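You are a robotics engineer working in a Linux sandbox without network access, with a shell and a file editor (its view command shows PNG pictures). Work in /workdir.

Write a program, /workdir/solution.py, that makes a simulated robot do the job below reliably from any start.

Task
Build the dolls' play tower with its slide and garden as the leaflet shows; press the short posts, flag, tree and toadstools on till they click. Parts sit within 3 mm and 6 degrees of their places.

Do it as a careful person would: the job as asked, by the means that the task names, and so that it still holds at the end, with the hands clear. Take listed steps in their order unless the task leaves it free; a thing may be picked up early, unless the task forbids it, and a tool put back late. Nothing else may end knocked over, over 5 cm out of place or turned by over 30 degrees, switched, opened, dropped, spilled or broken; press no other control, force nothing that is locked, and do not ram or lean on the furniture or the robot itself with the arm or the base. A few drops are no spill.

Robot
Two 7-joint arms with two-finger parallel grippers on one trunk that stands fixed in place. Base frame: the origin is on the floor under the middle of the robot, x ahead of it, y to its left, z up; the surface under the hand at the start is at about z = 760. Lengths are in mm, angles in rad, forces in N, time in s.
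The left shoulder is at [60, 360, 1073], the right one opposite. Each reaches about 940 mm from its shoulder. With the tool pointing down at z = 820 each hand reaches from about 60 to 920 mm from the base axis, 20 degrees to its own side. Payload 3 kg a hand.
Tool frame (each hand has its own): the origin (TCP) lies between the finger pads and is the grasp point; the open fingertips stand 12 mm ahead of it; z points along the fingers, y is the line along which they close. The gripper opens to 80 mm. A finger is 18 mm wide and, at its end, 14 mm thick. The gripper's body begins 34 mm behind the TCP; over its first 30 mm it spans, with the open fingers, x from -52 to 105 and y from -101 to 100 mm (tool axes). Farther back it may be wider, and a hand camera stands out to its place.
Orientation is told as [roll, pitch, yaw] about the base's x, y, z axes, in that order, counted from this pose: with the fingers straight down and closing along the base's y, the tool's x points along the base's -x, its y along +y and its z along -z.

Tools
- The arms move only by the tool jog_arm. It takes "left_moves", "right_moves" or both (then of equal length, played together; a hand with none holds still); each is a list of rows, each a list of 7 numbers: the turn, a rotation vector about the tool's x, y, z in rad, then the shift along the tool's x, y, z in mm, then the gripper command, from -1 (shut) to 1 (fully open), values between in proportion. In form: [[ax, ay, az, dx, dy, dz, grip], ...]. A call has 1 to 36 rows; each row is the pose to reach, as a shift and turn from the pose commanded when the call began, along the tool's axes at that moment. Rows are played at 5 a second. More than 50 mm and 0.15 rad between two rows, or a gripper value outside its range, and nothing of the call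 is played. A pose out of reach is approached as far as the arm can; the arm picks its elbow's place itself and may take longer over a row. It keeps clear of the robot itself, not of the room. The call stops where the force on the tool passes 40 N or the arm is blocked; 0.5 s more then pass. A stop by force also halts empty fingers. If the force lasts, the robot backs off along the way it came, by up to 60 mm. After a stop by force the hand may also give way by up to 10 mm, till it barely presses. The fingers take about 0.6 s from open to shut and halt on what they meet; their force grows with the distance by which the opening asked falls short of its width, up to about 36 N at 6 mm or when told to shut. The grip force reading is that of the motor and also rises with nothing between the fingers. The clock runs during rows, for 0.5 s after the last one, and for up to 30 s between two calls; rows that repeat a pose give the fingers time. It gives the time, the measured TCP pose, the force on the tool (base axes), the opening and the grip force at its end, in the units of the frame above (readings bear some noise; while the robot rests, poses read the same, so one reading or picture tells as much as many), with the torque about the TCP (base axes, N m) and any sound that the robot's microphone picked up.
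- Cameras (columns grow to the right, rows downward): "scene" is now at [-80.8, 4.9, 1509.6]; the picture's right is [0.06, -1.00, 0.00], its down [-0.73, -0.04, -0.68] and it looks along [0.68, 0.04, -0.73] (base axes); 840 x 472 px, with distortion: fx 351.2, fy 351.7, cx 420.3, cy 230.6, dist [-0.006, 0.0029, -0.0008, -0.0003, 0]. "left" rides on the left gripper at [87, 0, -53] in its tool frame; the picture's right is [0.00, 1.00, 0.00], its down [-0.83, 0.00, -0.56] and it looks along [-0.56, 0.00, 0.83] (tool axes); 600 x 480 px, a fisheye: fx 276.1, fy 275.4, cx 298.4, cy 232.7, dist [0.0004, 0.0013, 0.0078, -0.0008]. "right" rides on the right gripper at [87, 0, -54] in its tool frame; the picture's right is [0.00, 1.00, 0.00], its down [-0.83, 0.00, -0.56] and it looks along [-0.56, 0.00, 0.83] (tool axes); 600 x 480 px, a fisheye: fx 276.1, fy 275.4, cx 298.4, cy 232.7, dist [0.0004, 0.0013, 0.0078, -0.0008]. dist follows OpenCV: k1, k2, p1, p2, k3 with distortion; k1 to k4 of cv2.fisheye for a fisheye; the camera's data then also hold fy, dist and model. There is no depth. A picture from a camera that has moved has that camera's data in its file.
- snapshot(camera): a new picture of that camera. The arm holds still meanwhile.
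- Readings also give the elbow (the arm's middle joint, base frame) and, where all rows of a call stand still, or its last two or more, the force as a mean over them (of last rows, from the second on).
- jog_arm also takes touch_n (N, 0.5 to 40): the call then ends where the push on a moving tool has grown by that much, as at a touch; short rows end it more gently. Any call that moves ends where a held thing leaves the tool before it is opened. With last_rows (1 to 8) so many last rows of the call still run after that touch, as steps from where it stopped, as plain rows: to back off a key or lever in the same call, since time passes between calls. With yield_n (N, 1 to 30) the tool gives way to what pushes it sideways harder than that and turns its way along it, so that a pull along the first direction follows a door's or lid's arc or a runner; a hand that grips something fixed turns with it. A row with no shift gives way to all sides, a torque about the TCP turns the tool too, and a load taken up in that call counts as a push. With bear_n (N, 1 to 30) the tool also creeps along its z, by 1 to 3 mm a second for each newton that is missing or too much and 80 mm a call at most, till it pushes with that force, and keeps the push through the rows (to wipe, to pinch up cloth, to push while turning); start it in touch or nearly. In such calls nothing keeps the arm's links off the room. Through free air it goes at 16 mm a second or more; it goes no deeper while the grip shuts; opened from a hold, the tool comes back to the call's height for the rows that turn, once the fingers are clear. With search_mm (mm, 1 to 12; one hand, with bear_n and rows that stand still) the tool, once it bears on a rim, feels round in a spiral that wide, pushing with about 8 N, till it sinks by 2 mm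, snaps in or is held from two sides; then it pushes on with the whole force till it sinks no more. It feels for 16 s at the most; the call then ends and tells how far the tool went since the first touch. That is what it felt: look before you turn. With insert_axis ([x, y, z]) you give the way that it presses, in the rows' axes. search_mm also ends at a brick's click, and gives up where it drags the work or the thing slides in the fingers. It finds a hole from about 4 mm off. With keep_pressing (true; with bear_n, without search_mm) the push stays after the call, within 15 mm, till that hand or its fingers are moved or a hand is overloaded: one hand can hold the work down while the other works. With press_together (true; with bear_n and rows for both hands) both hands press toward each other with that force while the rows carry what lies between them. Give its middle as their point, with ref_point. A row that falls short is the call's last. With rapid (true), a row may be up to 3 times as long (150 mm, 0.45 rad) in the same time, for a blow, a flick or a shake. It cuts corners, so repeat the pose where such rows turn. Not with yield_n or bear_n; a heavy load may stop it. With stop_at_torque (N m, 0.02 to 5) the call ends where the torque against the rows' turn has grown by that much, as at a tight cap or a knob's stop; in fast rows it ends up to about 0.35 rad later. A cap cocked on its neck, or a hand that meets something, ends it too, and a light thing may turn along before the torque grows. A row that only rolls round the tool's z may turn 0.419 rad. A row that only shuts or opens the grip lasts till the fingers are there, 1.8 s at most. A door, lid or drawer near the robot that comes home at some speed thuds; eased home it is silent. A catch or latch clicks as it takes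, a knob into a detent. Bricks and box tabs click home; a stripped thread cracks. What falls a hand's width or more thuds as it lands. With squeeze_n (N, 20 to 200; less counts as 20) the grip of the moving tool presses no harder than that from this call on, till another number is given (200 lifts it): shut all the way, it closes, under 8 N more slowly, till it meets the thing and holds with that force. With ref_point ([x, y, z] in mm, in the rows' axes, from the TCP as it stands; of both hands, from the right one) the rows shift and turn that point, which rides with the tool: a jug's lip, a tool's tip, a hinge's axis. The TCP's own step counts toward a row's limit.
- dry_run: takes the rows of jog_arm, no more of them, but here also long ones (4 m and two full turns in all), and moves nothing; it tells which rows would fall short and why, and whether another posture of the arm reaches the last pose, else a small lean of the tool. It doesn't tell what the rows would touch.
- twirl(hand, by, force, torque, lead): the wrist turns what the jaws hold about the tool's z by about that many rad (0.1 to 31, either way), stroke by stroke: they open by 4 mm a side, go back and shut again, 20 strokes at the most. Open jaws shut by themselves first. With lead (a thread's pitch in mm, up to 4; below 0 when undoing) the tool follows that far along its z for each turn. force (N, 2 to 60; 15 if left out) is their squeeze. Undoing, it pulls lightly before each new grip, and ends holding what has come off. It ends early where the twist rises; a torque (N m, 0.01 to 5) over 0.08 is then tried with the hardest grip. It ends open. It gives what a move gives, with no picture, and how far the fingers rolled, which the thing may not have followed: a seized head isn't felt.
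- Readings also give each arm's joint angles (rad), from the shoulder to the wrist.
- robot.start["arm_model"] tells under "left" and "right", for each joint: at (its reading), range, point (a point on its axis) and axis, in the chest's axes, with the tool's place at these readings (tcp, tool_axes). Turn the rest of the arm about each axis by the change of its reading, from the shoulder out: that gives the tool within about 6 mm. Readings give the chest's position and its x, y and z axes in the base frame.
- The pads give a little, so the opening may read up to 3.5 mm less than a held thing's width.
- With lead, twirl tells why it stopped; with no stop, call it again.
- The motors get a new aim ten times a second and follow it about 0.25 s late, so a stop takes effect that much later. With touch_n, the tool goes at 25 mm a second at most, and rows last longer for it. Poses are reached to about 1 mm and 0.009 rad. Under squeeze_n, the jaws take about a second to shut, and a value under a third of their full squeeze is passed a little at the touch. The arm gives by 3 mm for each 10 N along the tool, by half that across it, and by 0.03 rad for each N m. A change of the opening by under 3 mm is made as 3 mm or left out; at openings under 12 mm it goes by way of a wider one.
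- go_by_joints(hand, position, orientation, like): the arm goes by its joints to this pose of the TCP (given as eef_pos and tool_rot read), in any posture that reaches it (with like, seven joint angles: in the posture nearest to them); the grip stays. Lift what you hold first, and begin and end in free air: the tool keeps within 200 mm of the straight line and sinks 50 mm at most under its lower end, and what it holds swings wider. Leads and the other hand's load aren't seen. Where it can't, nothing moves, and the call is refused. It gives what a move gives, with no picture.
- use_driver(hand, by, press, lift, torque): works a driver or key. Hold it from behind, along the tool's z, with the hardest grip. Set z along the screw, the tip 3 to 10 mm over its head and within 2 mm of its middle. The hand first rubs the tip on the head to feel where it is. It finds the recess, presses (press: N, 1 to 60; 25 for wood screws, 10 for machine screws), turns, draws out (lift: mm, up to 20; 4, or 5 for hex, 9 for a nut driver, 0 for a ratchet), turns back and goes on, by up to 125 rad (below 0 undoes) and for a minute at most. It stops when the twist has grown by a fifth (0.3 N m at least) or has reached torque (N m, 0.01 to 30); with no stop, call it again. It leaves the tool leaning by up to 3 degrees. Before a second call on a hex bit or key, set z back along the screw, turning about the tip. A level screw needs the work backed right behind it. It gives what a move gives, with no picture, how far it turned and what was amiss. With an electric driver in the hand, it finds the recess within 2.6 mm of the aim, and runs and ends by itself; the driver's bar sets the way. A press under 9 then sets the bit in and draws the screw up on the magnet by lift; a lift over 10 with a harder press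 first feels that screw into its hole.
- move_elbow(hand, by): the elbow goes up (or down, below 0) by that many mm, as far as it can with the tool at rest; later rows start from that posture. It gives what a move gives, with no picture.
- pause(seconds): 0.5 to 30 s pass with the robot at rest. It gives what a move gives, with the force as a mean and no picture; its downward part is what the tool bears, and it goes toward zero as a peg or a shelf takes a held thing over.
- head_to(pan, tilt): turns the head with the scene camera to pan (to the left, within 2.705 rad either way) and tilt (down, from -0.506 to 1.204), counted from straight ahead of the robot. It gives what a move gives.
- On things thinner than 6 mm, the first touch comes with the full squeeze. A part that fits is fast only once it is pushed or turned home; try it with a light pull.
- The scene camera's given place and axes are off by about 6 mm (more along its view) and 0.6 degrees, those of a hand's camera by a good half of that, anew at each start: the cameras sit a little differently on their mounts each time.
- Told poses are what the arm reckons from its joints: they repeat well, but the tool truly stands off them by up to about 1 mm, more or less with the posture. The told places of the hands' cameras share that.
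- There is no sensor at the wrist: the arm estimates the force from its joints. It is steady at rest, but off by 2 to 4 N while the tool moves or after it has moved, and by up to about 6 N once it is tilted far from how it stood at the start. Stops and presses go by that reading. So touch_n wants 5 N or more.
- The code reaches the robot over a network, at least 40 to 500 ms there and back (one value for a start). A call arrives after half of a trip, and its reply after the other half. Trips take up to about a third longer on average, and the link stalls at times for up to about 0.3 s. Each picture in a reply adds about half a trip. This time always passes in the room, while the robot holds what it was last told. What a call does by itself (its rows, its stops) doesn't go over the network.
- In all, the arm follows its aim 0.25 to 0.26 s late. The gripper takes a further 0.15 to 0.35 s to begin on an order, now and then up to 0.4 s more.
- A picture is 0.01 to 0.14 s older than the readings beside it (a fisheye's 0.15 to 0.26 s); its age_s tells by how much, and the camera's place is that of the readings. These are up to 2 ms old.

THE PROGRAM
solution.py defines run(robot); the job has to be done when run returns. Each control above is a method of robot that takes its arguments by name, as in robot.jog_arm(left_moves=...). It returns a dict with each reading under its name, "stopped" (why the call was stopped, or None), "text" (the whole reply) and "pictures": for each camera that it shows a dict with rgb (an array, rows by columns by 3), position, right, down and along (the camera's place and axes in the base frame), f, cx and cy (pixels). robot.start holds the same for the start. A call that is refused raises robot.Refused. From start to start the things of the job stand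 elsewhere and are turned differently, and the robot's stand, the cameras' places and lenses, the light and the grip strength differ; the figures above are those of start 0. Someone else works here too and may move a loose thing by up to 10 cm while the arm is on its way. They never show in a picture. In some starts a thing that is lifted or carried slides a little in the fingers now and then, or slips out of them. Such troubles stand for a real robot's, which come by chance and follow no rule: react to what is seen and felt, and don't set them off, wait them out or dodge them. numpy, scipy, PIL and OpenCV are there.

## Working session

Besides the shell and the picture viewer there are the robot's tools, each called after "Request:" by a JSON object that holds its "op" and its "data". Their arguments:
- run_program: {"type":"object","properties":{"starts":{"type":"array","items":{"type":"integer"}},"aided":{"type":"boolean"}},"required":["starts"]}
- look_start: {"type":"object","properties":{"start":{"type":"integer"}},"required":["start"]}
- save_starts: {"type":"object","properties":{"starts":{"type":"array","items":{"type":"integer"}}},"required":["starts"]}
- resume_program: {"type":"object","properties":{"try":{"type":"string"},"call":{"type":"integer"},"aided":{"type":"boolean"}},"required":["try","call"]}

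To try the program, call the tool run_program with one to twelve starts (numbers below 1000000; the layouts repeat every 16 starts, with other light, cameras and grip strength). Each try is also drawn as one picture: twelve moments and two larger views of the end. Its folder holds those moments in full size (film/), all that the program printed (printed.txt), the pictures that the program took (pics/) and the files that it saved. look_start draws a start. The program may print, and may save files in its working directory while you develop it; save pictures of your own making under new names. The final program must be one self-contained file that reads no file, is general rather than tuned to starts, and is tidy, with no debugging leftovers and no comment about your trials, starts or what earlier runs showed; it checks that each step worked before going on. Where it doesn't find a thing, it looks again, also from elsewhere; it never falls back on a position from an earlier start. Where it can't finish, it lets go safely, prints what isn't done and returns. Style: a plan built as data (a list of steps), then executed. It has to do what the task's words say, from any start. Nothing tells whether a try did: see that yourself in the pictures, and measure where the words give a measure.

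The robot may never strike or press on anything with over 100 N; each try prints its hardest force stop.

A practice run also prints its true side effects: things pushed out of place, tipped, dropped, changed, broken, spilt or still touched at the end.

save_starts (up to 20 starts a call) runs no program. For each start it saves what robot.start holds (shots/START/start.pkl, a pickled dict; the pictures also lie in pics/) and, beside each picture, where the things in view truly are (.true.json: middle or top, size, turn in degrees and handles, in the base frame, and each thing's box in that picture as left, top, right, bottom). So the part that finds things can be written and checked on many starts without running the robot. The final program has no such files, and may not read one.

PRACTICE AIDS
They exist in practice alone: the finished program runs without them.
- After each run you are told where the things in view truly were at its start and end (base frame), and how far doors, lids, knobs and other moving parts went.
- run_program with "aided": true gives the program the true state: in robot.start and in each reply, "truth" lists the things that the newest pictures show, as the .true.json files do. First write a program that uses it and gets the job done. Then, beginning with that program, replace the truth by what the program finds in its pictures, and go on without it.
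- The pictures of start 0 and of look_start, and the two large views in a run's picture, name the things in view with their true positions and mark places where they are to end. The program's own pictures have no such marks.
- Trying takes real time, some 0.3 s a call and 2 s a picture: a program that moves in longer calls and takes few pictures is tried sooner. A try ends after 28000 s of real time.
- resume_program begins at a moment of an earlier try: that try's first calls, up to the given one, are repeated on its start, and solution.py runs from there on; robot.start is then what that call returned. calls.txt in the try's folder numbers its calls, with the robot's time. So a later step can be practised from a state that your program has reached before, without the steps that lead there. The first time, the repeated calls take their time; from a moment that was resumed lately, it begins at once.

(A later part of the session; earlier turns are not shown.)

```bash
cd /workdir; ls; wc -l src/*.py; cat build.sh; cat src/a_geometry.py src/b_models.py
```

```text
__pycache__
build.sh
dev
old
pics
runs
shots
solution.py
src
start0
   218 src/a_geometry.py
   199 src/b_models.py
   335 src/c_vision.py
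   218 src/d_arm.py
   345 src/e_table.py
   283 src/f_planner.py
   194 src/g_survey.py
   330 src/h_hands.py
   184 src/i_builder.py
  2306 total
#!/bin/bash
# build.sh [extra dev files]  -> solution.py
cd /workdir; cat src/[a-z]_*.py "$@" > solution.py; python -m py_compile solution.py && wc -l solution.py
import math
from collections.abc import Callable
from contextlib import suppress
from copy import copy
from dataclasses import dataclass, field, replace
from functools import cache, cached_property
from itertools import compress, islice, product

import cv2
import numpy as np
from scipy import ndimage
from scipy.spatial import ConvexHull, cKDTree
from scipy.spatial.transform import Rotation

# ---------------------------------------------------------------------------
# Poses (4 x 4 matrices, mm)
# ---------------------------------------------------------------------------

UP = np.array([0.0, 0.0, 1.0])
DEG = math.pi / 180
FINGERS_DOWN = np.diag([-1.0, 1.0, -1.0, 1.0])


def shift(x=0.0, y=0.0, z=0.0):
    pose = np.eye(4)
    pose[:3, 3] = x, y, z
    return pose


def turn(x=0.0, y=0.0, z=0.0):
    """The pose that turns by a rotation vector."""
    pose = np.eye(4)
    pose[:3, :3] = cv2.Rodrigues(np.array([x, y, z], float))[0]
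    return pose


def turning(direction, onto):
    """The pose that turns one direction onto another by the shortest way."""
    return turn(*Rotation.align_vectors([onto], [direction])[0].as_rotvec())


def nudge(six):
    return shift(*six[:3]) @ turn(*six[3:])


def inverse(pose):
    back = np.eye(4)
    back[:3, :3] = pose[:3, :3].T
    back[:3, 3] = -pose[:3, :3].T @ pose[:3, 3]
    return back


def apply(pose, points):
    return np.asarray(points, float) @ pose[:3, :3].T + pose[:3, 3]


def rotation_vector(pose):
    return Rotation.from_matrix(pose[:3, :3]).as_rotvec()


def unit(vectors):
    return vectors / (np.linalg.norm(vectors, axis=-1, keepdims=True) + 1e-12)


def heading(pose):
    return math.atan2(pose[1, 0], pose[0, 0])


def lean(pose):
    """The angle between a pose's z axis and the vertical."""
    return math.acos(np.clip(pose[2, 2], -1, 1))


def wrap(angle, period=2 * math.pi):
    return (angle + period / 2) % period - period / 2


def distance(a, b):
    return float(np.linalg.norm(a[:3, 3] - b[:3, 3]))


def angle_between(a, b):
    return float(np.linalg.norm(rotation_vector(inverse(a) @ b)))


def blend(a, b, share):
    """The pose that lies a share of the way from a to b."""
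    pose = a @ turn(*rotation_vector(inverse(a) @ b) * share)
    pose[:3, 3] = a[:3, 3] + (b[:3, 3] - a[:3, 3]) * share
    return pose


# ---------------------------------------------------------------------------
# Shapes: unions of convex pieces
# ---------------------------------------------------------------------------

class Shape:
    """A solid that knows its outline from any eye point and what rays and points meet it."""

    def __init__(self, pieces, spacing=1.5):
        planes, self.first, samples = [], [], []
        for piece in pieces:
            hull = ConvexHull(piece)
            self.first.append(sum(map(len, planes)))
            planes.append(np.unique(hull.equations.round(6), axis=0))
            samples.append(self._edge_samples(hull, spacing))
        self.pieces = pieces
        self.planes = np.vstack(planes).astype(np.float32)
        self.corners = np.vstack(pieces)
        samples = np.vstack(samples)
        samples = samples[self.gap(samples[:, :3]) > -0.05]
        self.points, self.tangents, self.side_a, self.side_b = np.hsplit(samples, 4)
        self.low, self.high = self.corners.min(0), self.corners.max(0)
        self.middle = (self.low + self.high) / 2
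        self.radius = np.linalg.norm(self.corners - self.middle, axis=1).max()

    @staticmethod
    def _edge_samples(hull, spacing):
        face, corner = np.nonzero(hull.neighbors > np.arange(len(hull.simplices))[:, None])
        side_a = hull.equations[face, :3]
        side_b = hull.equations[hull.neighbors[face, corner], :3]
        start = hull.points[hull.simplices[face, (corner + 1) % 3]]
        run = hull.points[hull.simplices[face, (corner + 2) % 3]] - start
        count = np.ceil(np.linalg.norm(run, axis=1) / spacing).astype(int)
        count[(side_a * side_b).sum(1) > 1 - 1e-7] = 0
        edge = np.repeat(np.arange(len(count)), count)
        rank = np.arange(len(edge)) - (np.cumsum(count) - count)[edge] + 0.5
        step = run[edge] / count[edge, None]
        return np.hstack([start[edge] + step * rank[:, None], step, side_a[edge], side_b[edge]])

    @cached_property
    def surface(self):
        """Points all over the surface, about 3 mm apart."""
        points, random = [self.corners, self.points], np.random.default_rng(0)
        for piece in self.pieces:
            faces = piece[ConvexHull(piece).simplices]
            areas = np.linalg.norm(np.cross(faces[:, 1] - faces[:, 0], faces[:, 2] - faces[:, 0]), axis=1) / 2
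            faces = np.repeat(faces, (areas / 5).astype(int), axis=0)
            points.append((random.dirichlet((1, 1, 1), len(faces))[..., None] * faces).sum(1))
        points = np.vstack(points)
        points = points[np.unique((points / 3).round(), axis=0, return_index=True)[1]]
        return points[self.gap(points) > -0.05]

    def gap(self, points):
        """About how far the points are from the solid; below 0 inside."""
        heights = points.astype(np.float32) @ self.planes[:, :3].T + self.planes[:, 3]
        return np.maximum.reduceat(heights, self.first, axis=1).min(1)

    def entry(self, eye, rays):
        """How far from the eye each ray enters the solid; infinite where it misses."""
        slope = rays.astype(np.float32) @ self.planes[:, :3].T
        slope[slope == 0] = 1e-9
        reach = -(self.planes[:, :3] @ eye.astype(np.float32) + self.planes[:, 3]) / slope
        enter = np.maximum.reduceat(np.where(slope < 0, reach, 0), self.first, axis=1)
        leave = np.minimum.reduceat(np.where(slope > 0, reach, np.inf), self.first, axis=1)
        return np.where(enter < leave, enter, np.inf).min(1)

    def outline(self, eye, most=500):
        """Points on the outline, their tangents, and the directions out of it."""
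        sight = self.points - eye
        on_rim = np.flatnonzero(((sight * self.side_a).sum(1) > 0) != ((sight * self.side_b).sum(1) > 0))
        on_rim = on_rim[::len(on_rim) // (3 * most) + 1]
        rays = unit(sight[on_rim])
        outward = unit(np.cross(rays, self.tangents[on_rim]))
        outward *= np.sign((outward * (self.side_a + self.side_b)[on_rim]).sum(1))[:, None]
        free = np.isinf(self.entry(eye, rays + 0.001 * outward))
        free[free] = np.isinf(self.entry(eye, (rays + 0.008 * outward)[free]))
        return self.points[on_rim][free], self.tangents[on_rim][free], outward[free]


def ring(radius, z, x=0.0, y=0.0, sides=24):
    angles = (np.arange(sides) + 0.5) * 2 * math.pi / sides
    return np.column_stack([x + radius * np.cos(angles), y + radius * np.sin(angles), np.full(sides, z)])


def turned(profile, x=0.0, y=0.0, sides=24):
    """A convex piece that is round about z, from (radius, z) pairs."""
    return np.vstack([ring(radius, z, x, y, sides) for radius, z in profile])


def box(xs, ys, zs):
    return np.array([[x, y, z] for x in xs for y in ys for z in zs], float)


def slab(corners, zs):
    """A convex outline in x, y, drawn out along z."""
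    return np.array([[x, y, z] for x, y in corners for z in zs], float)


def panel(corners, ys):
    """A convex outline in x, z, drawn out along y."""
    return np.array([[x, y, z] for x, z in corners for y in ys], float)


def rounded(half_x, half_y, radius):
    """The outline of a rectangle with round corners."""
    arc = np.linspace(0, math.pi / 2, 6)
    return [(sx * (half_x - radius + radius * math.cos(a)), sy * (half_y - radius + radius * math.sin(a)))
            for sx in (-1, 1) for sy in (-1, 1) for a in arc]


def rod(radius, low, high, x=0.0, y=0.0):
    return turned([(radius, low), (radius, high)], x, y)


def both_sides(corners, inner, outer):
    return [panel(corners, (inner, outer)), panel(corners, (-inner, -outer))]


def strip(upper, lower):
    """The four-cornered pieces of the band between two lines of points."""
    return [[upper[k], upper[k + 1], lower[k + 1], lower[k]] for k in range(len(upper) - 1)]


def fourfold(pieces):
    return [apply(turn(z=k * math.pi / 2), piece) for k in range(4) for piece in pieces]


# ---------------------------------------------------------------------------
# The kit (z = 0 at each part's foot)
# ---------------------------------------------------------------------------

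@dataclass
class Pinch:
    """A way for the pads to hold a part."""
    point: tuple              # the middle between the pads
    width: float
    yaws: tuple = (0,)        # degrees about the part's z; at 0 the fingers close along its y
    backs: tuple = (2,)       # how far the TCP may stand back from the point, best first
    cost: float = 0.0
    cant: float = 0.0         # by how many degrees a thin wall swings into line with pads that meet it askew
    tilts: tuple = (0, 180)   # the least and the most degrees by which the hand may lean from the part's z
    corner: float = 0.0       # how far the point lies toward the pads' lower corner, with the part on its side


@dataclass(eq=False)
class Kind:
    """A sort of thing: its shape, its colour and how it can be held."""
    name: str
    colour: str
    pieces: list              # what shows in that colour
    folds: int                # how many turns about z leave it alike; 0 if it is round
    pinches: list = field(default_factory=list)
    body: list = None         # the pieces of the solid, where they differ from those that show
    marks: list = field(default_factory=list)     # (pieces, colour) of patches on it
    raised: float = 0.0       # how far above the tray's floor its holder keeps it
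    head: tuple = None        # the height at which the fingertips can press it home, and their opening

    def __post_init__(self):
        spacing = 3 if np.ptp(np.vstack(self.pieces)) > 150 else 1.5
        self.looks = [(Shape(pieces, spacing), colour) for pieces, colour in [(self.pieces, self.colour)] + self.marks]
        self.solid = Shape(self.body or self.pieces, 3)
        count = self.folds or 24
        self.turns = [turn(z=2 * math.pi * k / count) for k in range(count)]
        foot = self.solid.corners[self.solid.corners[:, 2] < 0.5]
        self.feet = self.solid.corners - self.solid.surface.mean(0)
        self.stands = np.ptp(foot[:, :2], axis=0).min() > 12

    @cached_property
    def attitudes(self):
        """All the ways in which it can be turned, some 18 degrees apart."""
        rolls = np.arange(0, 2 * math.pi / self.folds, math.pi / 10) if self.folds else [0]
        return [turn(z=toward) @ turn(y=tilt) @ turn(z=roll) for tilt in np.linspace(0, math.pi, 11)
                for toward in np.linspace(0, 2 * math.pi, max(round(20 * math.sin(tilt)), 1), endpoint=False) for roll in rolls]

    def grounded(self, pose):
        """The pose, turned as it is, with the middle over the origin and the lowest point at z = 0."""
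        x, y, _ = apply(pose, self.solid.middle)
        return shift(-x, -y, -apply(pose, self.solid.corners)[:, 2].min()) @ pose

    def toppled(self, pose):
        """The pose in which it comes to rest when it is let go on a level floor, turned as given."""
        down = start = -pose[2, :3]
        for step in np.geomspace(0.06, 0.003, 400):
            foot = self.feet[np.argmax(self.feet @ down)]
            down = unit(down - step * unit(foot - (foot @ down) * down))
        return self.grounded(pose @ turning(down, start))


TOWER = shift(-38, 22)
CORNERS = [(-40, -40), (-40, 40), (40, -40), (40, 40)]
POST_SOCKETS = [(TOWER[0, 3] + x, TOWER[1, 3] + y) for x, y in CORNERS]
TREE_SOCKET = (92, -52)
TOADSTOOL_PINS = [(-84, -60), (-24, -60)]
STONES = [(14, -66), (33, -54), (52, -42)]
TRAY_FLOOR, PLATE_TOP, HOLDER_DEPTH = 4.0, 8.0, 11.0
FALLEN = (40, 140)            # the tilts of the pinches that are meant for a part on its side

TRAY = Kind("tray", "sand", [box((-182, 182), (-90, 90), (0, 13))], 2)
TRAY_RIM = Shape([box((-182, 182), (side * 86, side * 90), (12, 13)) for side in (-1, 1)]
                 + [box((side * 178, side * 182), (-90, 90), (12, 13)) for side in (-1, 1)], 3)

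LAWN = np.vstack([slab(rounded(130, 85, 14), (0, 7)), slab(rounded(129, 84, 13), (8,))])
PLATE = Kind(
    "plate", "lawn", [LAWN], 1,
    body=([LAWN] + [rod(9.5, 8, 20, *at) for at in POST_SOCKETS + [TREE_SOCKET]] + [rod(3.8, 8, 17.5, *at) for at in TOADSTOOL_PINS]
          + [apply(TOWER, wall) for wall in fourfold([box((23, 25.5), (-25.5, 25.5), (8, 13))])]),
    marks=[([apply(shift(*at) @ turn(z=0.5), rod(1, 8.07, 8.1) * [8, 6, 1]) for at in STONES], "sand")])
PLATE_HOLES = Shape([rod(5.3, 19.2, 19.23, *at) for at in POST_SOCKETS + [TREE_SOCKET]])

SANDPIT = Kind(
    "sandpit", "blue", [box((-22, 22), (-22, 22), (0, 18))], 4,
    [Pinch((x, 0, 13), 44, backs=(7, 9, 10.5), cost=abs(x) / 8) for x in (0, -8, 8)])

SHORT_POST = Kind(
    "short post", "purple",
    [turned([(3.7, 0), (4.9, 1.3), (4.9, 11.3)]), rod(8.4, 11.3, 38.3), rod(8.1, 38.3, 56.4), turned([(5, 56.4), (5, 77.7), (3.2, 79.5)])],
    0, [Pinch((0, 0, 50), 15.6, backs=(4, 8, 10.5)), Pinch((0, 0, 67), 10, backs=(8, 10.5), cost=1, tilts=FALLEN),
        Pinch((0, 0, 25), 16.4, backs=(8, 10.5), cost=2, tilts=FALLEN)], raised=1, head=(79.5, 0))

TALL_POST = Kind(
    "tall post", "magenta", [rod(8.4, 0, 17), rod(7.8, 17, 81.5), turned([(5, 81.5), (5, 87.4), (3.4, 89.1)])],
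    0, [Pinch((0, 0, 62), 15, backs=(3, 10.5)), Pinch((0, 0, 70), 15, backs=(3,), cost=0.3)]
    + [Pinch((0, 0, z), 15.5, backs=(8, 10.5), cost=1, tilts=FALLEN) for z in (72, 45, 25)])

DECK = Kind(
    "deck", "yellow",
    fourfold([slab([(max(x, 46.5), y) for x, y in rounded(52, 52, 6) if x > 0], (0, 8.5)), box((16, 39.5), (-35, 35), (0, 8.5)),
              box((39.5, 46.5), (15.5, 34.2), (0, 8.5)), box((39.5, 46.5), (-34.2, -15.5), (0, 8.5))]),
    4, [Pinch((0, 34, 4), 36, yaws=(0, 180), backs=(7, 9.5))], raised=8)

RAILING = Kind(
    "railing", "bright",
    [box((-13.5, 13.5), (-3, 3), (0, 8)), box((-28, 28), (-3, 3), (8, 15)), box((-28, 28), (-3, 3), (29.5, 35))]
    + [panel([(x - 4.5, 15), (x + 4.5, 15), (x + 4.5, 38.5), (x + 2.2, 42.5), (x - 2.2, 42.5), (x - 4.5, 38.5)], (-3, 3))
       for x in (-23.5, -7.9, 7.9, 23.5)],
    2, [Pinch((x, 0, 33), 6, backs=(3, 8, 11), cost=abs(x) / 20, cant=8) for x in (0, -21, 21)]
    + [Pinch((0, 0, 30), 56, yaws=(90,), backs=(4, 10.5), cost=8),
       Pinch((0, 0, 31), 56, yaws=(90,), backs=(12.3,), cost=8, tilts=(45, 75), corner=6.5)], raised=1)

ROOF = Kind(
    "roof", "teal",
    [np.vstack([box((-56.3, 56.3), (-56.3, 56.3), (9, 12.5)), box((-10.5, 10.5), (-10.5, 10.5), (38,))]), rod(10.7, 38, 50.5),
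     turned([(3.8, 50.5), (3.8, 58.5), (2.9, 59.5)])] + [rod(10.2, 0, 9, *at) for at in CORNERS],
    4, [Pinch((0, 0, 45), 20, yaws=range(0, 90, 15), backs=(7.5, 10))])

TRUNK = Kind(
    "trunk", "brown",
    [turned([(3.7, 0), (5, 1.3), (5, 11.2)]), turned([(9.5, 11.2), (7.5, 17.5)]), turned([(7.5, 17.5), (7, 51)]),
     turned([(7, 51), (7.6, 57)]), turned([(3.9, 57), (3.9, 64.7), (3, 65.7)])],
    0, [Pinch((0, 0, 42), 15, backs=(3, 10.5))] + [Pinch((0, 0, z), 14.5, backs=(8, 10.5), cost=1, tilts=FALLEN) for z in (48, 28)],
    raised=1, head=(65.7, 0))

CROWN = Kind(
    "crown", "leaf", [turned([(12, 10), (20, 13.8), (22.6, 17), (23.1, 30.8), (19.5, 36.9), (10.2, 46.4)]), rod(8.4, 0, 10)],
    0, [Pinch((0, 0, 24), 45.5, backs=(3, 7, 9))], head=(46.2, 0))

CAP = turned([(15, 14.3), (15, 21), (11, 25), (7.1, 27.9)])
TOADSTOOL = Kind(
    "toadstool", "red", [CAP], 0, [Pinch((0, 0, 18), 29.5, backs=(3, 7, 9))], body=[CAP, rod(9, 0, 14.3)], head=(27.9, 0))

FLAG = Kind(
    "flag", "red", [turned([(7.6, 0), (7.6, 13.7), (2, 16)]), rod(1.8, 16, 40.2), panel([(0, 26), (22, 32.5), (0, 39.5)], (-0.7, 0.7))],
    1, [Pinch((0, 0, 9), 15.4, yaws=(0, 180), backs=(6, 8, 10.5))]
    + [Pinch((0, 0, 9), 15.4, yaws=(by, -by, 180 + by, 180 - by), backs=(6, 8), cost=by / 40) for by in (15, 30)]
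    + [Pinch((0, 0, 7), 15.2, yaws=(*range(45, 136, 15), *range(225, 316, 15)), backs=(9, 11.5), cost=1, tilts=FALLEN)],
    head=(16, 7))

LADDER = Kind(
    "ladder", "teal",
    both_sides([(-23.6, 0), (11, 0), (11, 78.5), (1, 78.5), (-23.6, 8)], 21.3, 24)
    + [box((x, x + 11), (-22, 22), (z - 1.25, z + 1.25)) for x, z in ((-18.6, 16.4), (-12.7, 32.9), (-7, 49.4))]
    + [box((8.5, 27.3), (-24, 24), (65.8, 68.2)), box((20.4, 25), (-14, 14), (58.5, 65.8))],
    1, [Pinch((-2, 0, 58), 48, yaws=(0, 180), backs=(3, 8)), Pinch((-5, 0, 48), 48, yaws=(0, 180), backs=(3, 8), cost=0.5)]
    + [Pinch((-1, y, 42), 24, yaws=(90, 270), backs=(2, 6), cost=3, tilts=FALLEN) for y in (-22.6, 22.6)])
LADDER_TAB = 22.7

SLIDE_WALL = [(-46.6, 78.7), (-35, 74.5), (-24, 66.7), (-8, 51.7), (0, 43.9), (10, 34.8), (20, 27.3), (30, 21.5), (45, 16.5), (63, 13.5)]
SLIDE_BED = [(-46.6, 65.3), (-35, 61.1), (-24, 53.7), (-8, 39.1), (0, 31), (10, 21.7), (20, 13.7), (30, 8), (45, 2.5), (63, 0)]
SLIDE = Kind(
    "slide", "pink",
    [piece for part in strip(SLIDE_WALL, SLIDE_BED) for piece in both_sides(part, 22.5, 25)]
    + [panel(part, (-22.5, 22.5)) for part in strip([(x, z + 2.8) for x, z in SLIDE_BED], SLIDE_BED)]
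    + both_sides([(-46.6, 0), (-24, 0), (-33, 34), (-46.6, 34)], 22.5, 25)
    + both_sides([(-46.6, 34), (-33, 34), (-30, 58), (-46.6, 66)], 22.5, 25)
    + [box((-63.8, -46.6), (-25, 25), (65.6, 68)), box((-61.8, -57), (-14, 14), (58, 65.6))],
    1, [Pinch((-28, 0, 63), 50, yaws=(0, 180), backs=(2, 6))]
    + [Pinch((-34, y, 69), 2.5, yaws=(0, 180), backs=(9, 11), cost=3, cant=13) for y in (-23.75, 23.75)]
    + [Pinch((-39, y, 30), 15, yaws=(90, 270), backs=(4, 7), cost=3, tilts=FALLEN) for y in (-23.75, 23.75)])
SLIDE_TAB = -59.4

KIT = [(ROOF, 1), (DECK, 1), (SLIDE, 1), (LADDER, 1), (CROWN, 1), (SANDPIT, 1), (SHORT_POST, 4), (TALL_POST, 4),
       (TOADSTOOL, 2), (TRUNK, 1), (FLAG, 1), (RAILING, 2)]


# ---------------------------------------------------------------------------
# The plan: the leaflet's steps in their order
# ---------------------------------------------------------------------------

@dataclass(eq=False)
class Step:
    """One part goes to its seat, straight down."""
    name: str
    kind: Kind
    seat: np.ndarray          # in the plate's frame
    travel: float             # from where it first overlaps what takes it down to the seat
    host: Kind = None         # the parts that take it, if not the plate
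    clicks: bool = False


SLOT = 43.0
PLAN = [
    Step("sandpit", SANDPIT, TOWER @ shift(z=8), 5),
    *[Step(f"short post {k + 1}", SHORT_POST, shift(*at, 8.6), 11.5, clicks=True) for k, at in enumerate(POST_SOCKETS)],
    Step("deck", DECK, TOWER @ shift(z=65.2), 22.9, SHORT_POST),
    Step("ladder", LADDER, TOWER @ shift(-SLOT - LADDER_TAB, 0, 8.2), 7.5, DECK),
    Step("slide", SLIDE, TOWER @ shift(SLOT - SLIDE_TAB, 0, 8.2), 8, DECK),
    *[Step(f"railing {k + 1}", RAILING, TOWER @ shift(0, y, 66), 8, DECK) for k, y in enumerate((-SLOT, SLOT))],
    *[Step(f"tall post {k + 1}", TALL_POST, shift(*at, 73.6), 14.3, SHORT_POST) for k, at in enumerate(POST_SOCKETS)],
    Step("roof", ROOF, TOWER @ shift(z=154.6), 8, TALL_POST),
    Step("trunk", TRUNK, shift(*TREE_SOCKET, 8.7), 11.5, clicks=True),
    Step("flag", FLAG, TOWER @ shift(z=205.5), 8.5, ROOF, clicks=True),
    *[Step(f"toadstool {k + 1}", TOADSTOOL, shift(*at, 8), 9.5, clicks=True) for k, at in enumerate(TOADSTOOL_PINS)],
    Step("crown", CROWN, shift(*TREE_SOCKET, 65.7), 9, TRUNK, clicks=True),
]
```

```bash
cd /workdir; cat src/c_vision.py src/d_arm.py
```

```text
# ---------------------------------------------------------------------------
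# Pictures and fitting outlines to them
# ---------------------------------------------------------------------------

# Each colour's ranges of hue (degrees) and saturation.
COLOURS = {
    "red": [(-10, 13, 0.45, 2), (-5, 8, 0.3, 2)], "brown": [(13, 30, 0.3, 0.74), (13, 48, 0.46, 0.72)],
    "yellow": [(32, 60, 0.6, 2)], "sand": [(18, 62, 0.14, 2)], "lawn": [(71, 115, 0.3, 2)], "leaf": [(99, 150, 0.23, 2)],
    "teal": [(160, 204, 0.28, 2)], "blue": [(200, 236, 0.3, 2)], "purple": [(244, 294, 0.2, 2)],
    "magenta": [(298, 344, 0.26, 2)], "pink": [(-32, 14, 0.16, 0.56)],
}


def ramp(values, middle, width):
    return np.clip((values - middle) / width + 0.5, 0, 1)


def told_pose(picture):
    """The camera's pose as the robot tells it."""
    left, _, right = np.linalg.svd(np.array([picture["right"], picture["down"], picture["along"]], float).T)
    pose = shift(*picture["position"])
    pose[:3, :3] = left @ right
    return pose


def white_balance(picture):
    """The gains that make the white palm at the picture's foot look white."""
    palm = np.median(np.asarray(picture["rgb"])[-40:-10, 200:-200, :3].reshape(-1, 3), axis=0) + 1
    return (palm.mean() / palm).astype(np.float32)


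class View:
    """A hand camera's picture with its lens, its pose, and how likely each pixel has a colour."""

    def __init__(self, picture, arm):
        self.arm, self.told = arm, told_pose(picture)
        self.focal = np.array([picture["f"], picture.get("fy", picture["f"])], float)
        self.centre = np.array([picture["cx"], picture["cy"]], float)
        self.dist = np.array(picture.get("dist", np.zeros(4)), float)
        rgb = np.asarray(picture["rgb"], np.float32)[..., :3] / 255
        self.size = np.array(rgb.shape[1::-1])
        self.rgb = rgb * arm.white_balance
        self.hsv = cv2.cvtColor(cv2.GaussianBlur(self.rgb, (0, 0), 0.7), cv2.COLOR_RGB2HSV)
        self.maps = {}

    @property
    def pose(self):
        return self.told @ self.arm.mount

    def _bend(self, angle):
        square = angle * angle
        k = self.dist
        return 1 + square * (k[0] + square * (k[1] + square * (k[2] + square * k[3])))

    def pixels(self, points):
        """Where points in the camera's frame show."""
        off = np.hypot(points[..., :1], points[..., 1:2]) + 1e-9
        angle = np.arctan2(off, points[..., 2:])
        return points[..., :2] / off * angle * self._bend(np.minimum(angle, 1.3)) * self.focal + self.centre

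    def rays(self, pixels):
        """The directions in the camera's frame that show at these pixels."""
        flat = (pixels - self.centre) / self.focal
        bent = np.linalg.norm(flat, axis=-1, keepdims=True) + 1e-9
        angle = bent
        for _ in range(5):
            angle = bent / self._bend(angle)
        return np.concatenate([flat / bent * np.sin(angle), np.cos(angle)], -1)

    def shows(self, pixels, margin=4):
        inside = ((pixels > margin) & (pixels < self.size - 1 - margin)).all(-1)
        return inside & (np.linalg.norm((pixels - self.centre) / self.focal, axis=-1) < 1.05)

    @cached_property
    def coarse_rays(self):
        """The directions in the base frame that show at every fourth pixel."""
        return self.rays(np.mgrid[:self.size[1]:4, :self.size[0]:4][::-1].transpose(1, 2, 0) + 1.5) @ self.pose[:3, :3].T

    def depths(self, shape, pose):
        """How far away a shape at a pose is along the coarse rays; infinite where they miss it."""
        eye, rays = apply(inverse(pose), self.pose[:3, 3]), self.coarse_rays @ pose[:3, :3]
        near = np.linalg.norm(np.cross(rays, shape.middle - eye), axis=-1) < shape.radius
        depths = np.full(near.shape, np.inf, np.float32)
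        depths[near] = shape.entry(eye, rays[near])
        return depths

    def enlarged(self, coarse):
        return cv2.resize(coarse.astype(np.float32), tuple(map(int, self.size)))

    @cached_property
    def open_part(self):
        """1 where the picture shows the room, 0 outside the lens's circle and on the hand."""
        return self.enlarged(np.isinf(self.depths(self.hand, self.tool)) & self.shows(self.pixels(self.coarse_rays @ self.pose[:3, :3])))

    def likely(self, colour):
        if colour not in self.maps:
            hue, saturation, value = cv2.split(self.hsv)
            if colour in COLOURS:
                chance = ramp(value, 0.08, 0.06) * np.maximum.reduce([
                    ramp(-np.abs(wrap(hue - (first + last) / 2, 360)), (first - last) / 2, 6)
                    * ramp(saturation, least, 0.1) * ramp(-saturation, -most, 0.1) for first, last, least, most in COLOURS[colour]])
                if colour == "leaf":
                    apples = cv2.dilate(self.likely("red"), np.ones((3, 3))) * cv2.dilate(chance, np.ones((9, 9)))
                    chance = np.minimum(chance + apples, 1)
            elif colour == "white":
                chance = ramp(-saturation, -0.19, 0.1) * ramp(value, 0.28, 0.1)
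            elif colour == "bright":
                palest = np.clip(0.75 * cv2.blur(saturation, (41, 41)), 0.19, 0.28)
                white = ramp(palest - saturation, 0, 0.08) * ramp(value, 0.22, 0.1)
                nearby = cv2.blur(value * white, (9, 9)) / (cv2.blur(white, (9, 9)) + 1e-3)
                chance = white * ramp(value / (nearby + 1e-3), 0.89, 0.12)
            else:
                chance = ramp(-value / (cv2.blur(value, (41, 41)) + 1e-3), -0.55, 0.3)
            self.maps[colour] = chance.astype(np.float32)
        return self.maps[colour]


def sample(image, pixels):
    """The image's values at a two-dimensional array of pixels."""
    return cv2.remap(image, pixels.astype(np.float32), None, cv2.INTER_LINEAR)


@dataclass
class Edges:
    """Outline points of a model and the picture's edges that were found beside them."""
    points: np.ndarray
    normals: np.ndarray
    weights: np.ndarray
    focal: float
    sought: float = 0.0       # the length of the outline in view
    filled: float = 0.0       # of that, with the colour on its inside
    blind: float = 0.0        # of that, with the colour on both sides

    def misses(self, pose):
        """By how many pixels the points miss their edges, with the model at this pose in the camera's frame."""
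        return (unit(apply(pose, self.points)) * self.normals).sum(1) * self.focal


def find_edges(view, shape, colour, pose, reach, blockers=()):
    """Seeks the rim of a colour within reach (pixels) of the outline of a shape at a pose in the camera's frame."""
    points, tangents, outward = shape.outline(inverse(pose)[:3, 3])
    seen = apply(pose, points)
    tangents, outward = tangents @ pose[:3, :3].T, outward @ pose[:3, :3].T
    depth, rays = np.linalg.norm(seen, axis=1), unit(seen)
    pixels = view.pixels(seen)
    keep = view.shows(pixels)
    for other, other_pose in blockers:
        back = inverse(other_pose)
        for side in (-0.008, 0.008):
            keep[keep] = other.entry(back[:3, 3], (rays + side * outward)[keep] @ back[:3, :3].T) > depth[keep] - 1
    if not keep.any():
        return Edges(np.zeros((0, 3)), np.zeros((0, 3)), np.zeros(0), view.focal[0])
    points, tangents, outward, depth, rays, pixels = (a[keep] for a in (points, tangents, outward, depth, rays, pixels))
    lengths = np.minimum(np.linalg.norm(np.cross(rays, tangents), axis=1) / depth * view.focal[0], 3)
    across = unit(view.pixels(rays + 0.002 * outward) - pixels)

    pad = 9
    offsets = np.arange(-int(2 * reach) - pad, int(2 * reach) + pad + 1) / 2
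    lines = pixels[:, None] + across[:, None] * offsets[:, None]
    likely = sample(view.likely(colour), lines)
    summed = np.cumsum(likely, axis=1)
    spots = np.arange(pad, len(offsets) - pad)
    drop = (summed[:, spots - 1] - summed[:, spots - 5] - summed[:, spots + 4] + summed[:, spots]) / 4
    best = np.argmax(drop * (1 - 0.4 * (offsets[spots] / reach) ** 2), axis=1)
    row = np.arange(len(points))
    found = drop[row, best] > 0.35
    spot = spots[best]

    colours = sample(view.rgb, lines)[row[:, None], spot[:, None] + np.arange(-7, 8)]
    contrast = unit(colours[:, 2:5].mean(1) - colours[:, 10:13].mean(1))
    profile = (colours * contrast[:, None]).sum(2)
    slope = profile[:, :-4] + profile[:, 1:-3] - profile[:, 3:-1] - profile[:, 4:]
    peak = np.argmax(slope[:, 1:-1], axis=1) + 1
    before, at, after = (slope[row, peak + k] for k in (-1, 0, 1))
    found &= (at >= before) & (at >= after) & (at > 0.02)
    fine = 0.5 * (before - after) / np.minimum(before - 2 * at + after, -1e-6)
    offset = offsets[spot] + (peak - 5 + np.clip(fine, -1, 1)) / 2

    normals = unit(np.cross(view.rays(pixels + across * offset[:, None]), tangents))
    normals *= np.sign((normals * outward).sum(1))[:, None]
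    filled = likely[:, (offsets > -3.2) & (offsets < -0.7)].max(1) > 0.5
    blind = ~found & (likely[:, np.abs(offsets) < 2.7].min(1) > 0.5)
    return Edges(points[found], normals[found], lengths[found], view.focal[0], lengths.sum(), lengths @ filled, lengths @ blind)


@dataclass
class Fit:
    values: np.ndarray
    matched: float            # the length of the outline that lies on an edge
    sought: float             # the length of the outline in view
    share: float              # the matched part of the outline, leaving out where no edge could show
    filled: float             # the part of the outline with the colour on its inside
    against: Callable         # gives, for other values, the matched length that they would clearly miss

    @property
    def good(self):
        return self.share > 0.45 and self.filled > 0.6

    @property
    def sure(self):
        return self.share > 0.65 and self.filled > 0.78

    @property
    def score(self):
        return self.matched * self.share * self.filled


def fit(sights, poses_at, sigmas, reaches=(8, 4, 2), start=None, swell=0.25):
    """Finds the values that lay outlines best on the pictures' edges.

    sights lists (view, shape, colour, blockers); poses_at(values) gives each sight's pose in its camera's
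    frame; sigmas tell how far from 0 each value is expected, and swell by how many pixels the whole outline
    may look larger or smaller than it is.
    """
    sigmas = np.append(sigmas, swell)
    values = np.zeros(len(sigmas)) if start is None else np.append(start, 0.0)
    for reach in reaches:
        edges = [find_edges(view, shape, colour, pose, reach, blockers)
                 for (view, shape, colour, blockers), pose in zip(sights, poses_at(values[:-1]))]
        lengths = np.concatenate([e.weights for e in edges])

        def misses(at):
            return np.concatenate([e.misses(pose) for e, pose in zip(edges, poses_at(at[:-1]))]) + at[-1]

        now = misses(values)
        slopes = np.column_stack([(misses(values + 1e-5 * step) - now) / 1e-5 for step in np.eye(len(values))])
        change = np.zeros(len(values))
        for scale in np.geomspace(reach / 1.5, max(reach / 5, 0.4), 6):
            weights = 0.3 * lengths / (1 + ((now + slopes @ change) / scale) ** 2) ** 2
            stiffness = slopes.T @ (slopes * weights[:, None]) + np.diag(sigmas ** -2)
            change = -np.linalg.solve(stiffness, slopes.T @ (weights * now) + values / sigmas ** 2)
        values = values + change
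    on_edge = lengths * (np.abs(misses(values)) < 1.2)
    sought, filled, blind = np.sum([(e.sought, e.filled, e.blind) for e in edges], axis=0)
    return Fit(values[:-1], on_edge.sum(), sought, on_edge.sum() / max(sought - blind, 0.6 * sought, 1), filled / max(sought, 1),
               lambda other: on_edge @ (np.abs(misses(np.append(other, values[-1]))) > 3))


def level_grid(step):
    """Points at z = 0 all over the part of the table that the arms may reach."""
    return np.stack(np.meshgrid(np.arange(250, 1050, step), np.arange(-700, 700, step), 0.0, indexing="ij"), -1)[:, :, 0]


def flat_guesses(views, kind, floor):
    """Lists (score, pose) where a large flat rectangle of the kind's colour may lie."""
    step, half = 5.0, kind.looks[0][0].high
    cells = level_grid(step) + UP * (floor + half[2])
    votes, voters = 0, 0.2
    for view in views:
        pixels = view.pixels(apply(inverse(view.pose), cells))
        shown = sample(view.open_part, pixels)
        votes, voters = votes + sample(view.likely(kind.colour), pixels) * shown, voters + shown
    span = np.arange(-46, 47) * step
    window = np.stack(np.meshgrid(span, span, 0.0, indexing="ij"), -1)[:, :, 0]
    yaws = np.arange(0, math.pi, 3 * DEG)
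    scores = []
    for yaw in yaws:
        outside = (np.abs(apply(turn(z=-yaw), window)[..., :2]) - half[:2]).max(-1)
        within, band = outside < 0, (outside > 3) & (outside < 18)
        scores.append(cv2.filter2D(votes / voters, -1, within / within.sum() - band / band.sum(), borderType=cv2.BORDER_CONSTANT))
    best, best_yaw = np.max(scores, axis=0), yaws[np.argmax(scores, axis=0)]
    peaks = np.argwhere((best == cv2.dilate(best, np.ones((25, 25), np.uint8))) & (best > 0.15))
    return [(float(best[i, j]), shift(*cells[i, j, :2], floor) @ turn(z=best_yaw[i, j] + flip))
            for i, j in peaks for flip in (0, math.pi)[:2 // kind.folds]]


def likely_cells(views, kind, cells, step):
    """Marks the cells of a level grid where the views show a patch of the kind's colour that is not too large."""
    radius = kind.solid.radius / step
    near, large = (np.ones((2 * int(size * radius) + 1,) * 2, np.uint8) for size in (0.45, 1.1))
    votes, voters = 0, 0
    for view in views:
        pixels = view.pixels(apply(inverse(view.pose), cells))
        shown = sample(view.open_part, pixels)
        patch = (sample(view.likely(kind.colour), pixels) * shown > 0.5).astype(np.uint8)
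        votes = votes + cv2.dilate(cv2.morphologyEx(patch, cv2.MORPH_TOPHAT, large), near) * shown
        voters = voters + shown
    return votes > np.maximum(0.6 * voters, 0.5)


def outline_scores(views, kind, pose, offsets, width):
    """How well the kind's outline parts its colour from the rest, at a pose shifted by each of the offsets."""
    shape = kind.looks[0][0]
    total, weight = 0, 0.3
    for view in views:
        in_camera = inverse(view.pose) @ pose
        shifts = offsets @ view.pose[:3, :3]
        middles = apply(in_camera, shape.middle) + shifts
        shown = sample(view.open_part, view.pixels(middles)[None])[0]
        points, _, outward = shape.outline(inverse(in_camera)[:3, 3], 30)
        if not shown.any() or not len(points):
            continue
        aside = outward * max(width, 1.5 * np.linalg.norm(middles[0]) / view.focal[0])
        pixels = view.pixels((apply(in_camera, np.vstack([points - aside, points + aside])) + shifts[:, None]).astype(np.float32))
        inner, outer = np.hsplit(sample(view.likely(kind.colour), pixels), 2)
        open_part = sample(view.open_part, pixels[:, len(points):])
        total = total + ((inner - outer) * open_part).mean(1) * shown
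        weight = weight + open_part.mean(1) * shown
    return total / weight + np.zeros(len(offsets))


def guesses(views, kind, rest, floor, allowed):
    """Lists (score, pose) where the kind may lie in a resting pose; floor and allowed are functions of points."""
    middle = apply(rest, kind.looks[0][0].middle)
    step = float(np.clip(kind.solid.radius / 16, 2.5, 8))
    cells = level_grid(step)
    cells[..., 2] = floor(cells) + middle[2]
    cells = cells[likely_cells(views, kind, cells, step) & allowed(cells)]
    folds = kind.folds if lean(rest) < 0.1 else 1
    yaws = np.arange(0, 2 * math.pi / folds, min(1.8 * step / kind.solid.radius, 0.3)) if folds else [0.0]
    tiles = np.unique(cells[:, :2] // (14 * step), axis=0, return_inverse=True)[1].ravel()
    found = []
    for tile in np.unique(tiles):
        spots = cells[tiles == tile]
        for yaw in yaws:
            pose = shift(*spots.mean(0)) @ turn(z=yaw) @ shift(*-middle) @ rest
            offsets = spots - spots.mean(0)
            scores = outline_scores(views, kind, pose, offsets, step)
            found.append((float(scores.max()), shift(*offsets[scores.argmax()]) @ pose))
    return found


def guesses_at(views, kind, spot):
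    """Lists (score, pose) for the kind in every attitude, with its middle near a spot."""
    shape = kind.looks[0][0]
    step = max(shape.radius / 8, 2.5)
    offsets = np.array(list(product(range(-2, 3), repeat=3))) * step
    found = []
    for attitude in kind.attitudes:
        pose = shift(*spot) @ attitude @ shift(*-shape.surface.mean(0))
        scores = outline_scores(views, kind, pose, offsets, step)
        found.append((float(scores.max()), shift(*offsets[scores.argmax()]) @ pose))
    return found


# ---------------------------------------------------------------------------
# The arms
# ---------------------------------------------------------------------------

FULL_OPENING = 80.0
WRIST_BACK, WRIST_OFFSET = 207.0, 88.0
UPPER_ARM, FOREARM = 326.6, 392.8
SHORTEST_STRETCH, LONGEST_STRETCH = 220.0, 708.0
SPIN_RANGE = (-201 * DEG, 112 * DEG)
GIVE = 0.55                   # mm for each newton
GUARD = 9.0                   # the force at which a move near things ends
TOUCHED, OVERLOADED, LEFT_THE_TOOL = "changed by as much as was asked", "passed its limit", "left the tool"


@cache
def hand_boxes(opening):
    """The hand as (lowest corner, highest corner) of boxes in the tool's frame, each mirrored in y; pads first."""
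    inner = opening / 2
    return np.array([
        [(-9, inner, -7), (9, inner + 14, 12)],
        [(-10, inner + 1, -15), (10, inner + 19, -7)],
        [(-11, inner + 3, -34), (11, inner + 26, -15)],
        [(-22, -103, -75), (22, 103, -34)],
        [(-32, -103, -112), (32, 103, -75)],
        [(-53, -17, -85), (-20, 17, -44)],
        [(75, -15, -88), (112, 15, -46)],
        [(20, -15, -105), (100, 15, -80)],
        [(-46, -90, -160), (46, 90, -112)],
        [(-48, -48, -270), (48, 48, -160)],
    ], np.float32)


# The dark pads as they show with the fingers wide open.
OPEN_PADS = [Shape([box((-9.3, 9.9), (side * 40.55, side * 49.1), (-5.5, 8.5))]) for side in (1, -1)]


def hand_in_view(opening):
    """The fingers and the palm, which hide a part of each picture."""
    pieces = [box(*corners.T) for corners in hand_boxes(opening)[:4]]
    return Shape(pieces + [piece * [1, -1, 1] for piece in pieces[:3]], 200)


class Trouble(Exception):
    """A move or a check that did not work."""


class Changed(Trouble):
    """Something is no longer where it was."""


class Arm:
    """One arm with its gripper and camera: what it can reach, and the calls that move it."""

    def __init__(self, robot, name):
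        self.robot, self.name = robot, name
        self.side = 1 if name == "left" else -1
        self.shoulder = np.add(robot.start["chest position"], robot.start["arm_model"][name]["point"][1])
        self.clicks = 0
        self._read(robot.start)
        self.opening = FULL_OPENING
        self.camera = inverse(self.pose) @ told_pose(robot.start["pictures"][name])
        self.mount = np.eye(4)
        self.white_balance = white_balance(robot.start["pictures"][name])
        self.failures = []        # the tool's poses at which something did not work

    def _read(self, reply):
        self.reply = reply
        self.pose = shift(*reply[f"{self.name}_eef_pos"])
        self.pose[:3, :3] = Rotation.from_euler("xyz", reply[f"{self.name}_tool_rot"]).as_matrix() @ FINGERS_DOWN[:3, :3]
        self.width = reply[f"{self.name}_width"]
        self.force = np.array(reply[f"{self.name}_ft_force"], float)
        self.clicks += any(sound in str(reply.get("heard")) for sound in ("snap", "click"))
        if reply.get("heard"):
            trace("heard", reply["heard"])

    def _inward(self, position, axis):
        """The direction across the tool's axis in which the wrist joins the forearm."""
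        toward = self.shoulder - position + WRIST_BACK * axis
        return unit(toward - axis * (toward @ axis))

    def wrist(self, pose):
        position, axis = pose[:3, 3], pose[:3, 2]
        return position - WRIST_BACK * axis + WRIST_OFFSET * self._inward(position, axis)

    def stretch(self, pose):
        return float(np.linalg.norm(self.wrist(pose) - self.shoulder))

    def spin(self, pose):
        """About the angle of the last joint, counted alike for both arms."""
        inward = self._inward(pose[:3, 3], pose[:3, 2])
        middle = sum(SPIN_RANGE) / 2
        return wrap(self.side * math.atan2(inward @ pose[:3, 1], inward @ pose[:3, 0]) - middle) + middle

    def posed(self, position, axis, spin):
        """The tool's pose with this position, direction and angle of the last joint."""
        inward = self._inward(position, axis)
        pose = shift(*position)
        pose[:3, :3] = np.column_stack([inward, np.cross(axis, inward), axis])
        return pose @ turn(z=-self.side * spin)

    def reaches(self, pose):
        return SHORTEST_STRETCH < self.stretch(pose) < LONGEST_STRETCH and SPIN_RANGE[0] < self.spin(pose) < SPIN_RANGE[1]

    def drawn_in(self, pose):
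        """The pose, moved level toward the shoulder or away from it as far as is needed to reach it."""
        offset = self.wrist(pose) - self.shoulder
        least, most = (math.sqrt(max(span ** 2 - offset[2] ** 2, 0)) for span in (SHORTEST_STRETCH + 100, LONGEST_STRETCH - 2))
        return shift(*unit(offset[:2]) * np.clip(np.linalg.norm(offset[:2]), least, most) - offset[:2]) @ pose

    def forearm(self, pose):
        """Points along the forearm, from the wrist on, with the elbow up."""
        wrist = self.wrist(pose)
        span = np.linalg.norm(self.shoulder - wrist)
        along = (self.shoulder - wrist) / span
        cosine = min((FOREARM ** 2 + span ** 2 - UPPER_ARM ** 2) / (2 * FOREARM * span), 1)
        direction = cosine * along + 0.5 * math.sqrt(1 - cosine ** 2) * unit(UP - along * along[2])
        return wrist + np.outer([0, 70, 140, 210], direction)

    def between(self, start, goal, share):
        """The pose a share of the way from start to goal that keeps the last joint in its range."""
        spins = self.spin(start), self.spin(goal)
        if angle_between(start, goal) < 0.3 and abs(spins[1] - spins[0]) < math.pi:
            return blend(start, goal, share)
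        position, axis, spin = (a + (b - a) * share for a, b in ((start[:3, 3], goal[:3, 3]), (start[:3, 2], goal[:3, 2]), spins))
        return self.posed(position, unit(axis), spin)

    def through(self, waypoints, step, angle=0.14):
        """Poses through the waypoints, with the first of them, no farther apart than step and angle."""
        poses = waypoints[:1]
        for start, goal in zip(waypoints, waypoints[1:]):
            count, leg = math.ceil(max(distance(start, goal) / step, 1)), None
            while not leg or max(map(angle_between, leg, leg[1:])) > angle:
                leg = [self.between(start, goal, share) for share in np.linspace(0, 1, count + 1)]
                count += 1 + count // 8
            if distance(start, goal) > 0.01 or angle_between(start, goal) > 1e-4:
                poses += leg[1:]
        return poses

    def outlook(self, target, distance_off, spin, tilt):
        """The tool's pose from which the camera looks at the target, as nearly as the arm reaches."""
        toward = target - self.shoulder
        pose = turn(z=math.atan2(toward[1], toward[0]) + self.side * spin) @ turn(y=tilt) @ FINGERS_DOWN
        pose[:3, 3] = target - apply(pose @ self.camera, UP * distance_off)
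        return self.drawn_in(pose)

    def _rows(self, poses):
        steps = [inverse(self.pose) @ pose for pose in poses]
        return [[*map(float, rotation_vector(step)), *map(float, step[:3, 3]), self.opening / 40 - 1] for step in steps]

    def play(self, poses, **options):
        """Plays the poses as rows. Gives the reason if the arm stopped on the way."""
        for first in range(0, len(poses), 36):
            self._read(self.robot.jog_arm(**{f"{self.name}_moves": self._rows(poses[first:first + 36])}, **options))
            if self.reply["stopped"]:
                return self.reply["stopped"]
        return None

    def path(self, waypoints, step):
        """Rows through the waypoints, easing round each."""
        poses = []
        for start, goal in zip([self.pose] + waypoints, waypoints):
            leg = self.through([start, goal], step)[1:]
            poses += leg + leg[-1:]
        return poses + waypoints[-1:]

    def expect(self, goal):
        if distance(self.pose, goal) > 10 or angle_between(self.pose, goal) > 0.07:
            trace("short", distance(self.pose, goal), angle_between(self.pose, goal), self.reply["text"][-300:])
            raise Trouble("the arm fell short")

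    def move(self, waypoints, step):
        stopped = self.play(self.path(waypoints, step))
        if stopped:
            raise Trouble(stopped)
        self.expect(waypoints[-1])

    def touch(self, poses, force):
        """Plays the poses till the force has grown by so much. Tells whether it has."""
        stopped = self.play(poses, touch_n=force)
        if stopped and TOUCHED not in stopped and OVERLOADED not in stopped:
            raise Trouble(stopped)
        return bool(stopped)

    def ease(self, waypoints, step=20.0):
        """Moves near things, and gives up if something resists twice in the same place."""
        poses, touched = self.path(waypoints, step), []
        while self.touch(poses, GUARD) and distance(self.pose, waypoints[-1]) > 2:
            trace("touched", round(distance(waypoints[-1], self.pose), 1), self.force)
            if len(touched) > 2 or any(distance(place, self.pose) < 2 for place in touched):
                raise Trouble("the hand met something")
            touched.append(self.pose)
            poses = poses[min(range(len(poses)), key=lambda k: distance(poses[k], self.pose)):]
        self.expect(waypoints[-1])

    def push(self, way, force):
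        """Goes slowly along a vector till the force has grown by so much. Tells whether it has."""
        return self.touch(self.path([shift(*way) @ self.pose], 1.0), force)

    def press(self, force):
        """Presses down from a touch, a little toward the shoulder, since the arm gives way outward under load."""
        inward = unit((self.shoulder - self.pose[:3, 3]) * [1, 1, 0])
        missing = max(force - max(self.force[2], 0), 5)
        start, way = self.pose, (0.15 * inward - UP) * (GIVE * missing + 3)
        if not self.push(way, missing):
            # Rows count from the pose that was asked, which now lies beyond the one that the hand has.
            self.play([shift(*(self.pose - start)[:3, 3] - way) @ self.pose])

    def grip(self, opening):
        self.opening = float(np.clip(opening, 0, FULL_OPENING))
        self.play([self.pose] * 2)

    def look(self):
        view = View(self.robot.snapshot(camera=self.name)["pictures"][self.name], self)
        self.pose = view.tool = view.told @ inverse(self.camera)
        view.hand = hand_in_view(self.width)
        return view
```

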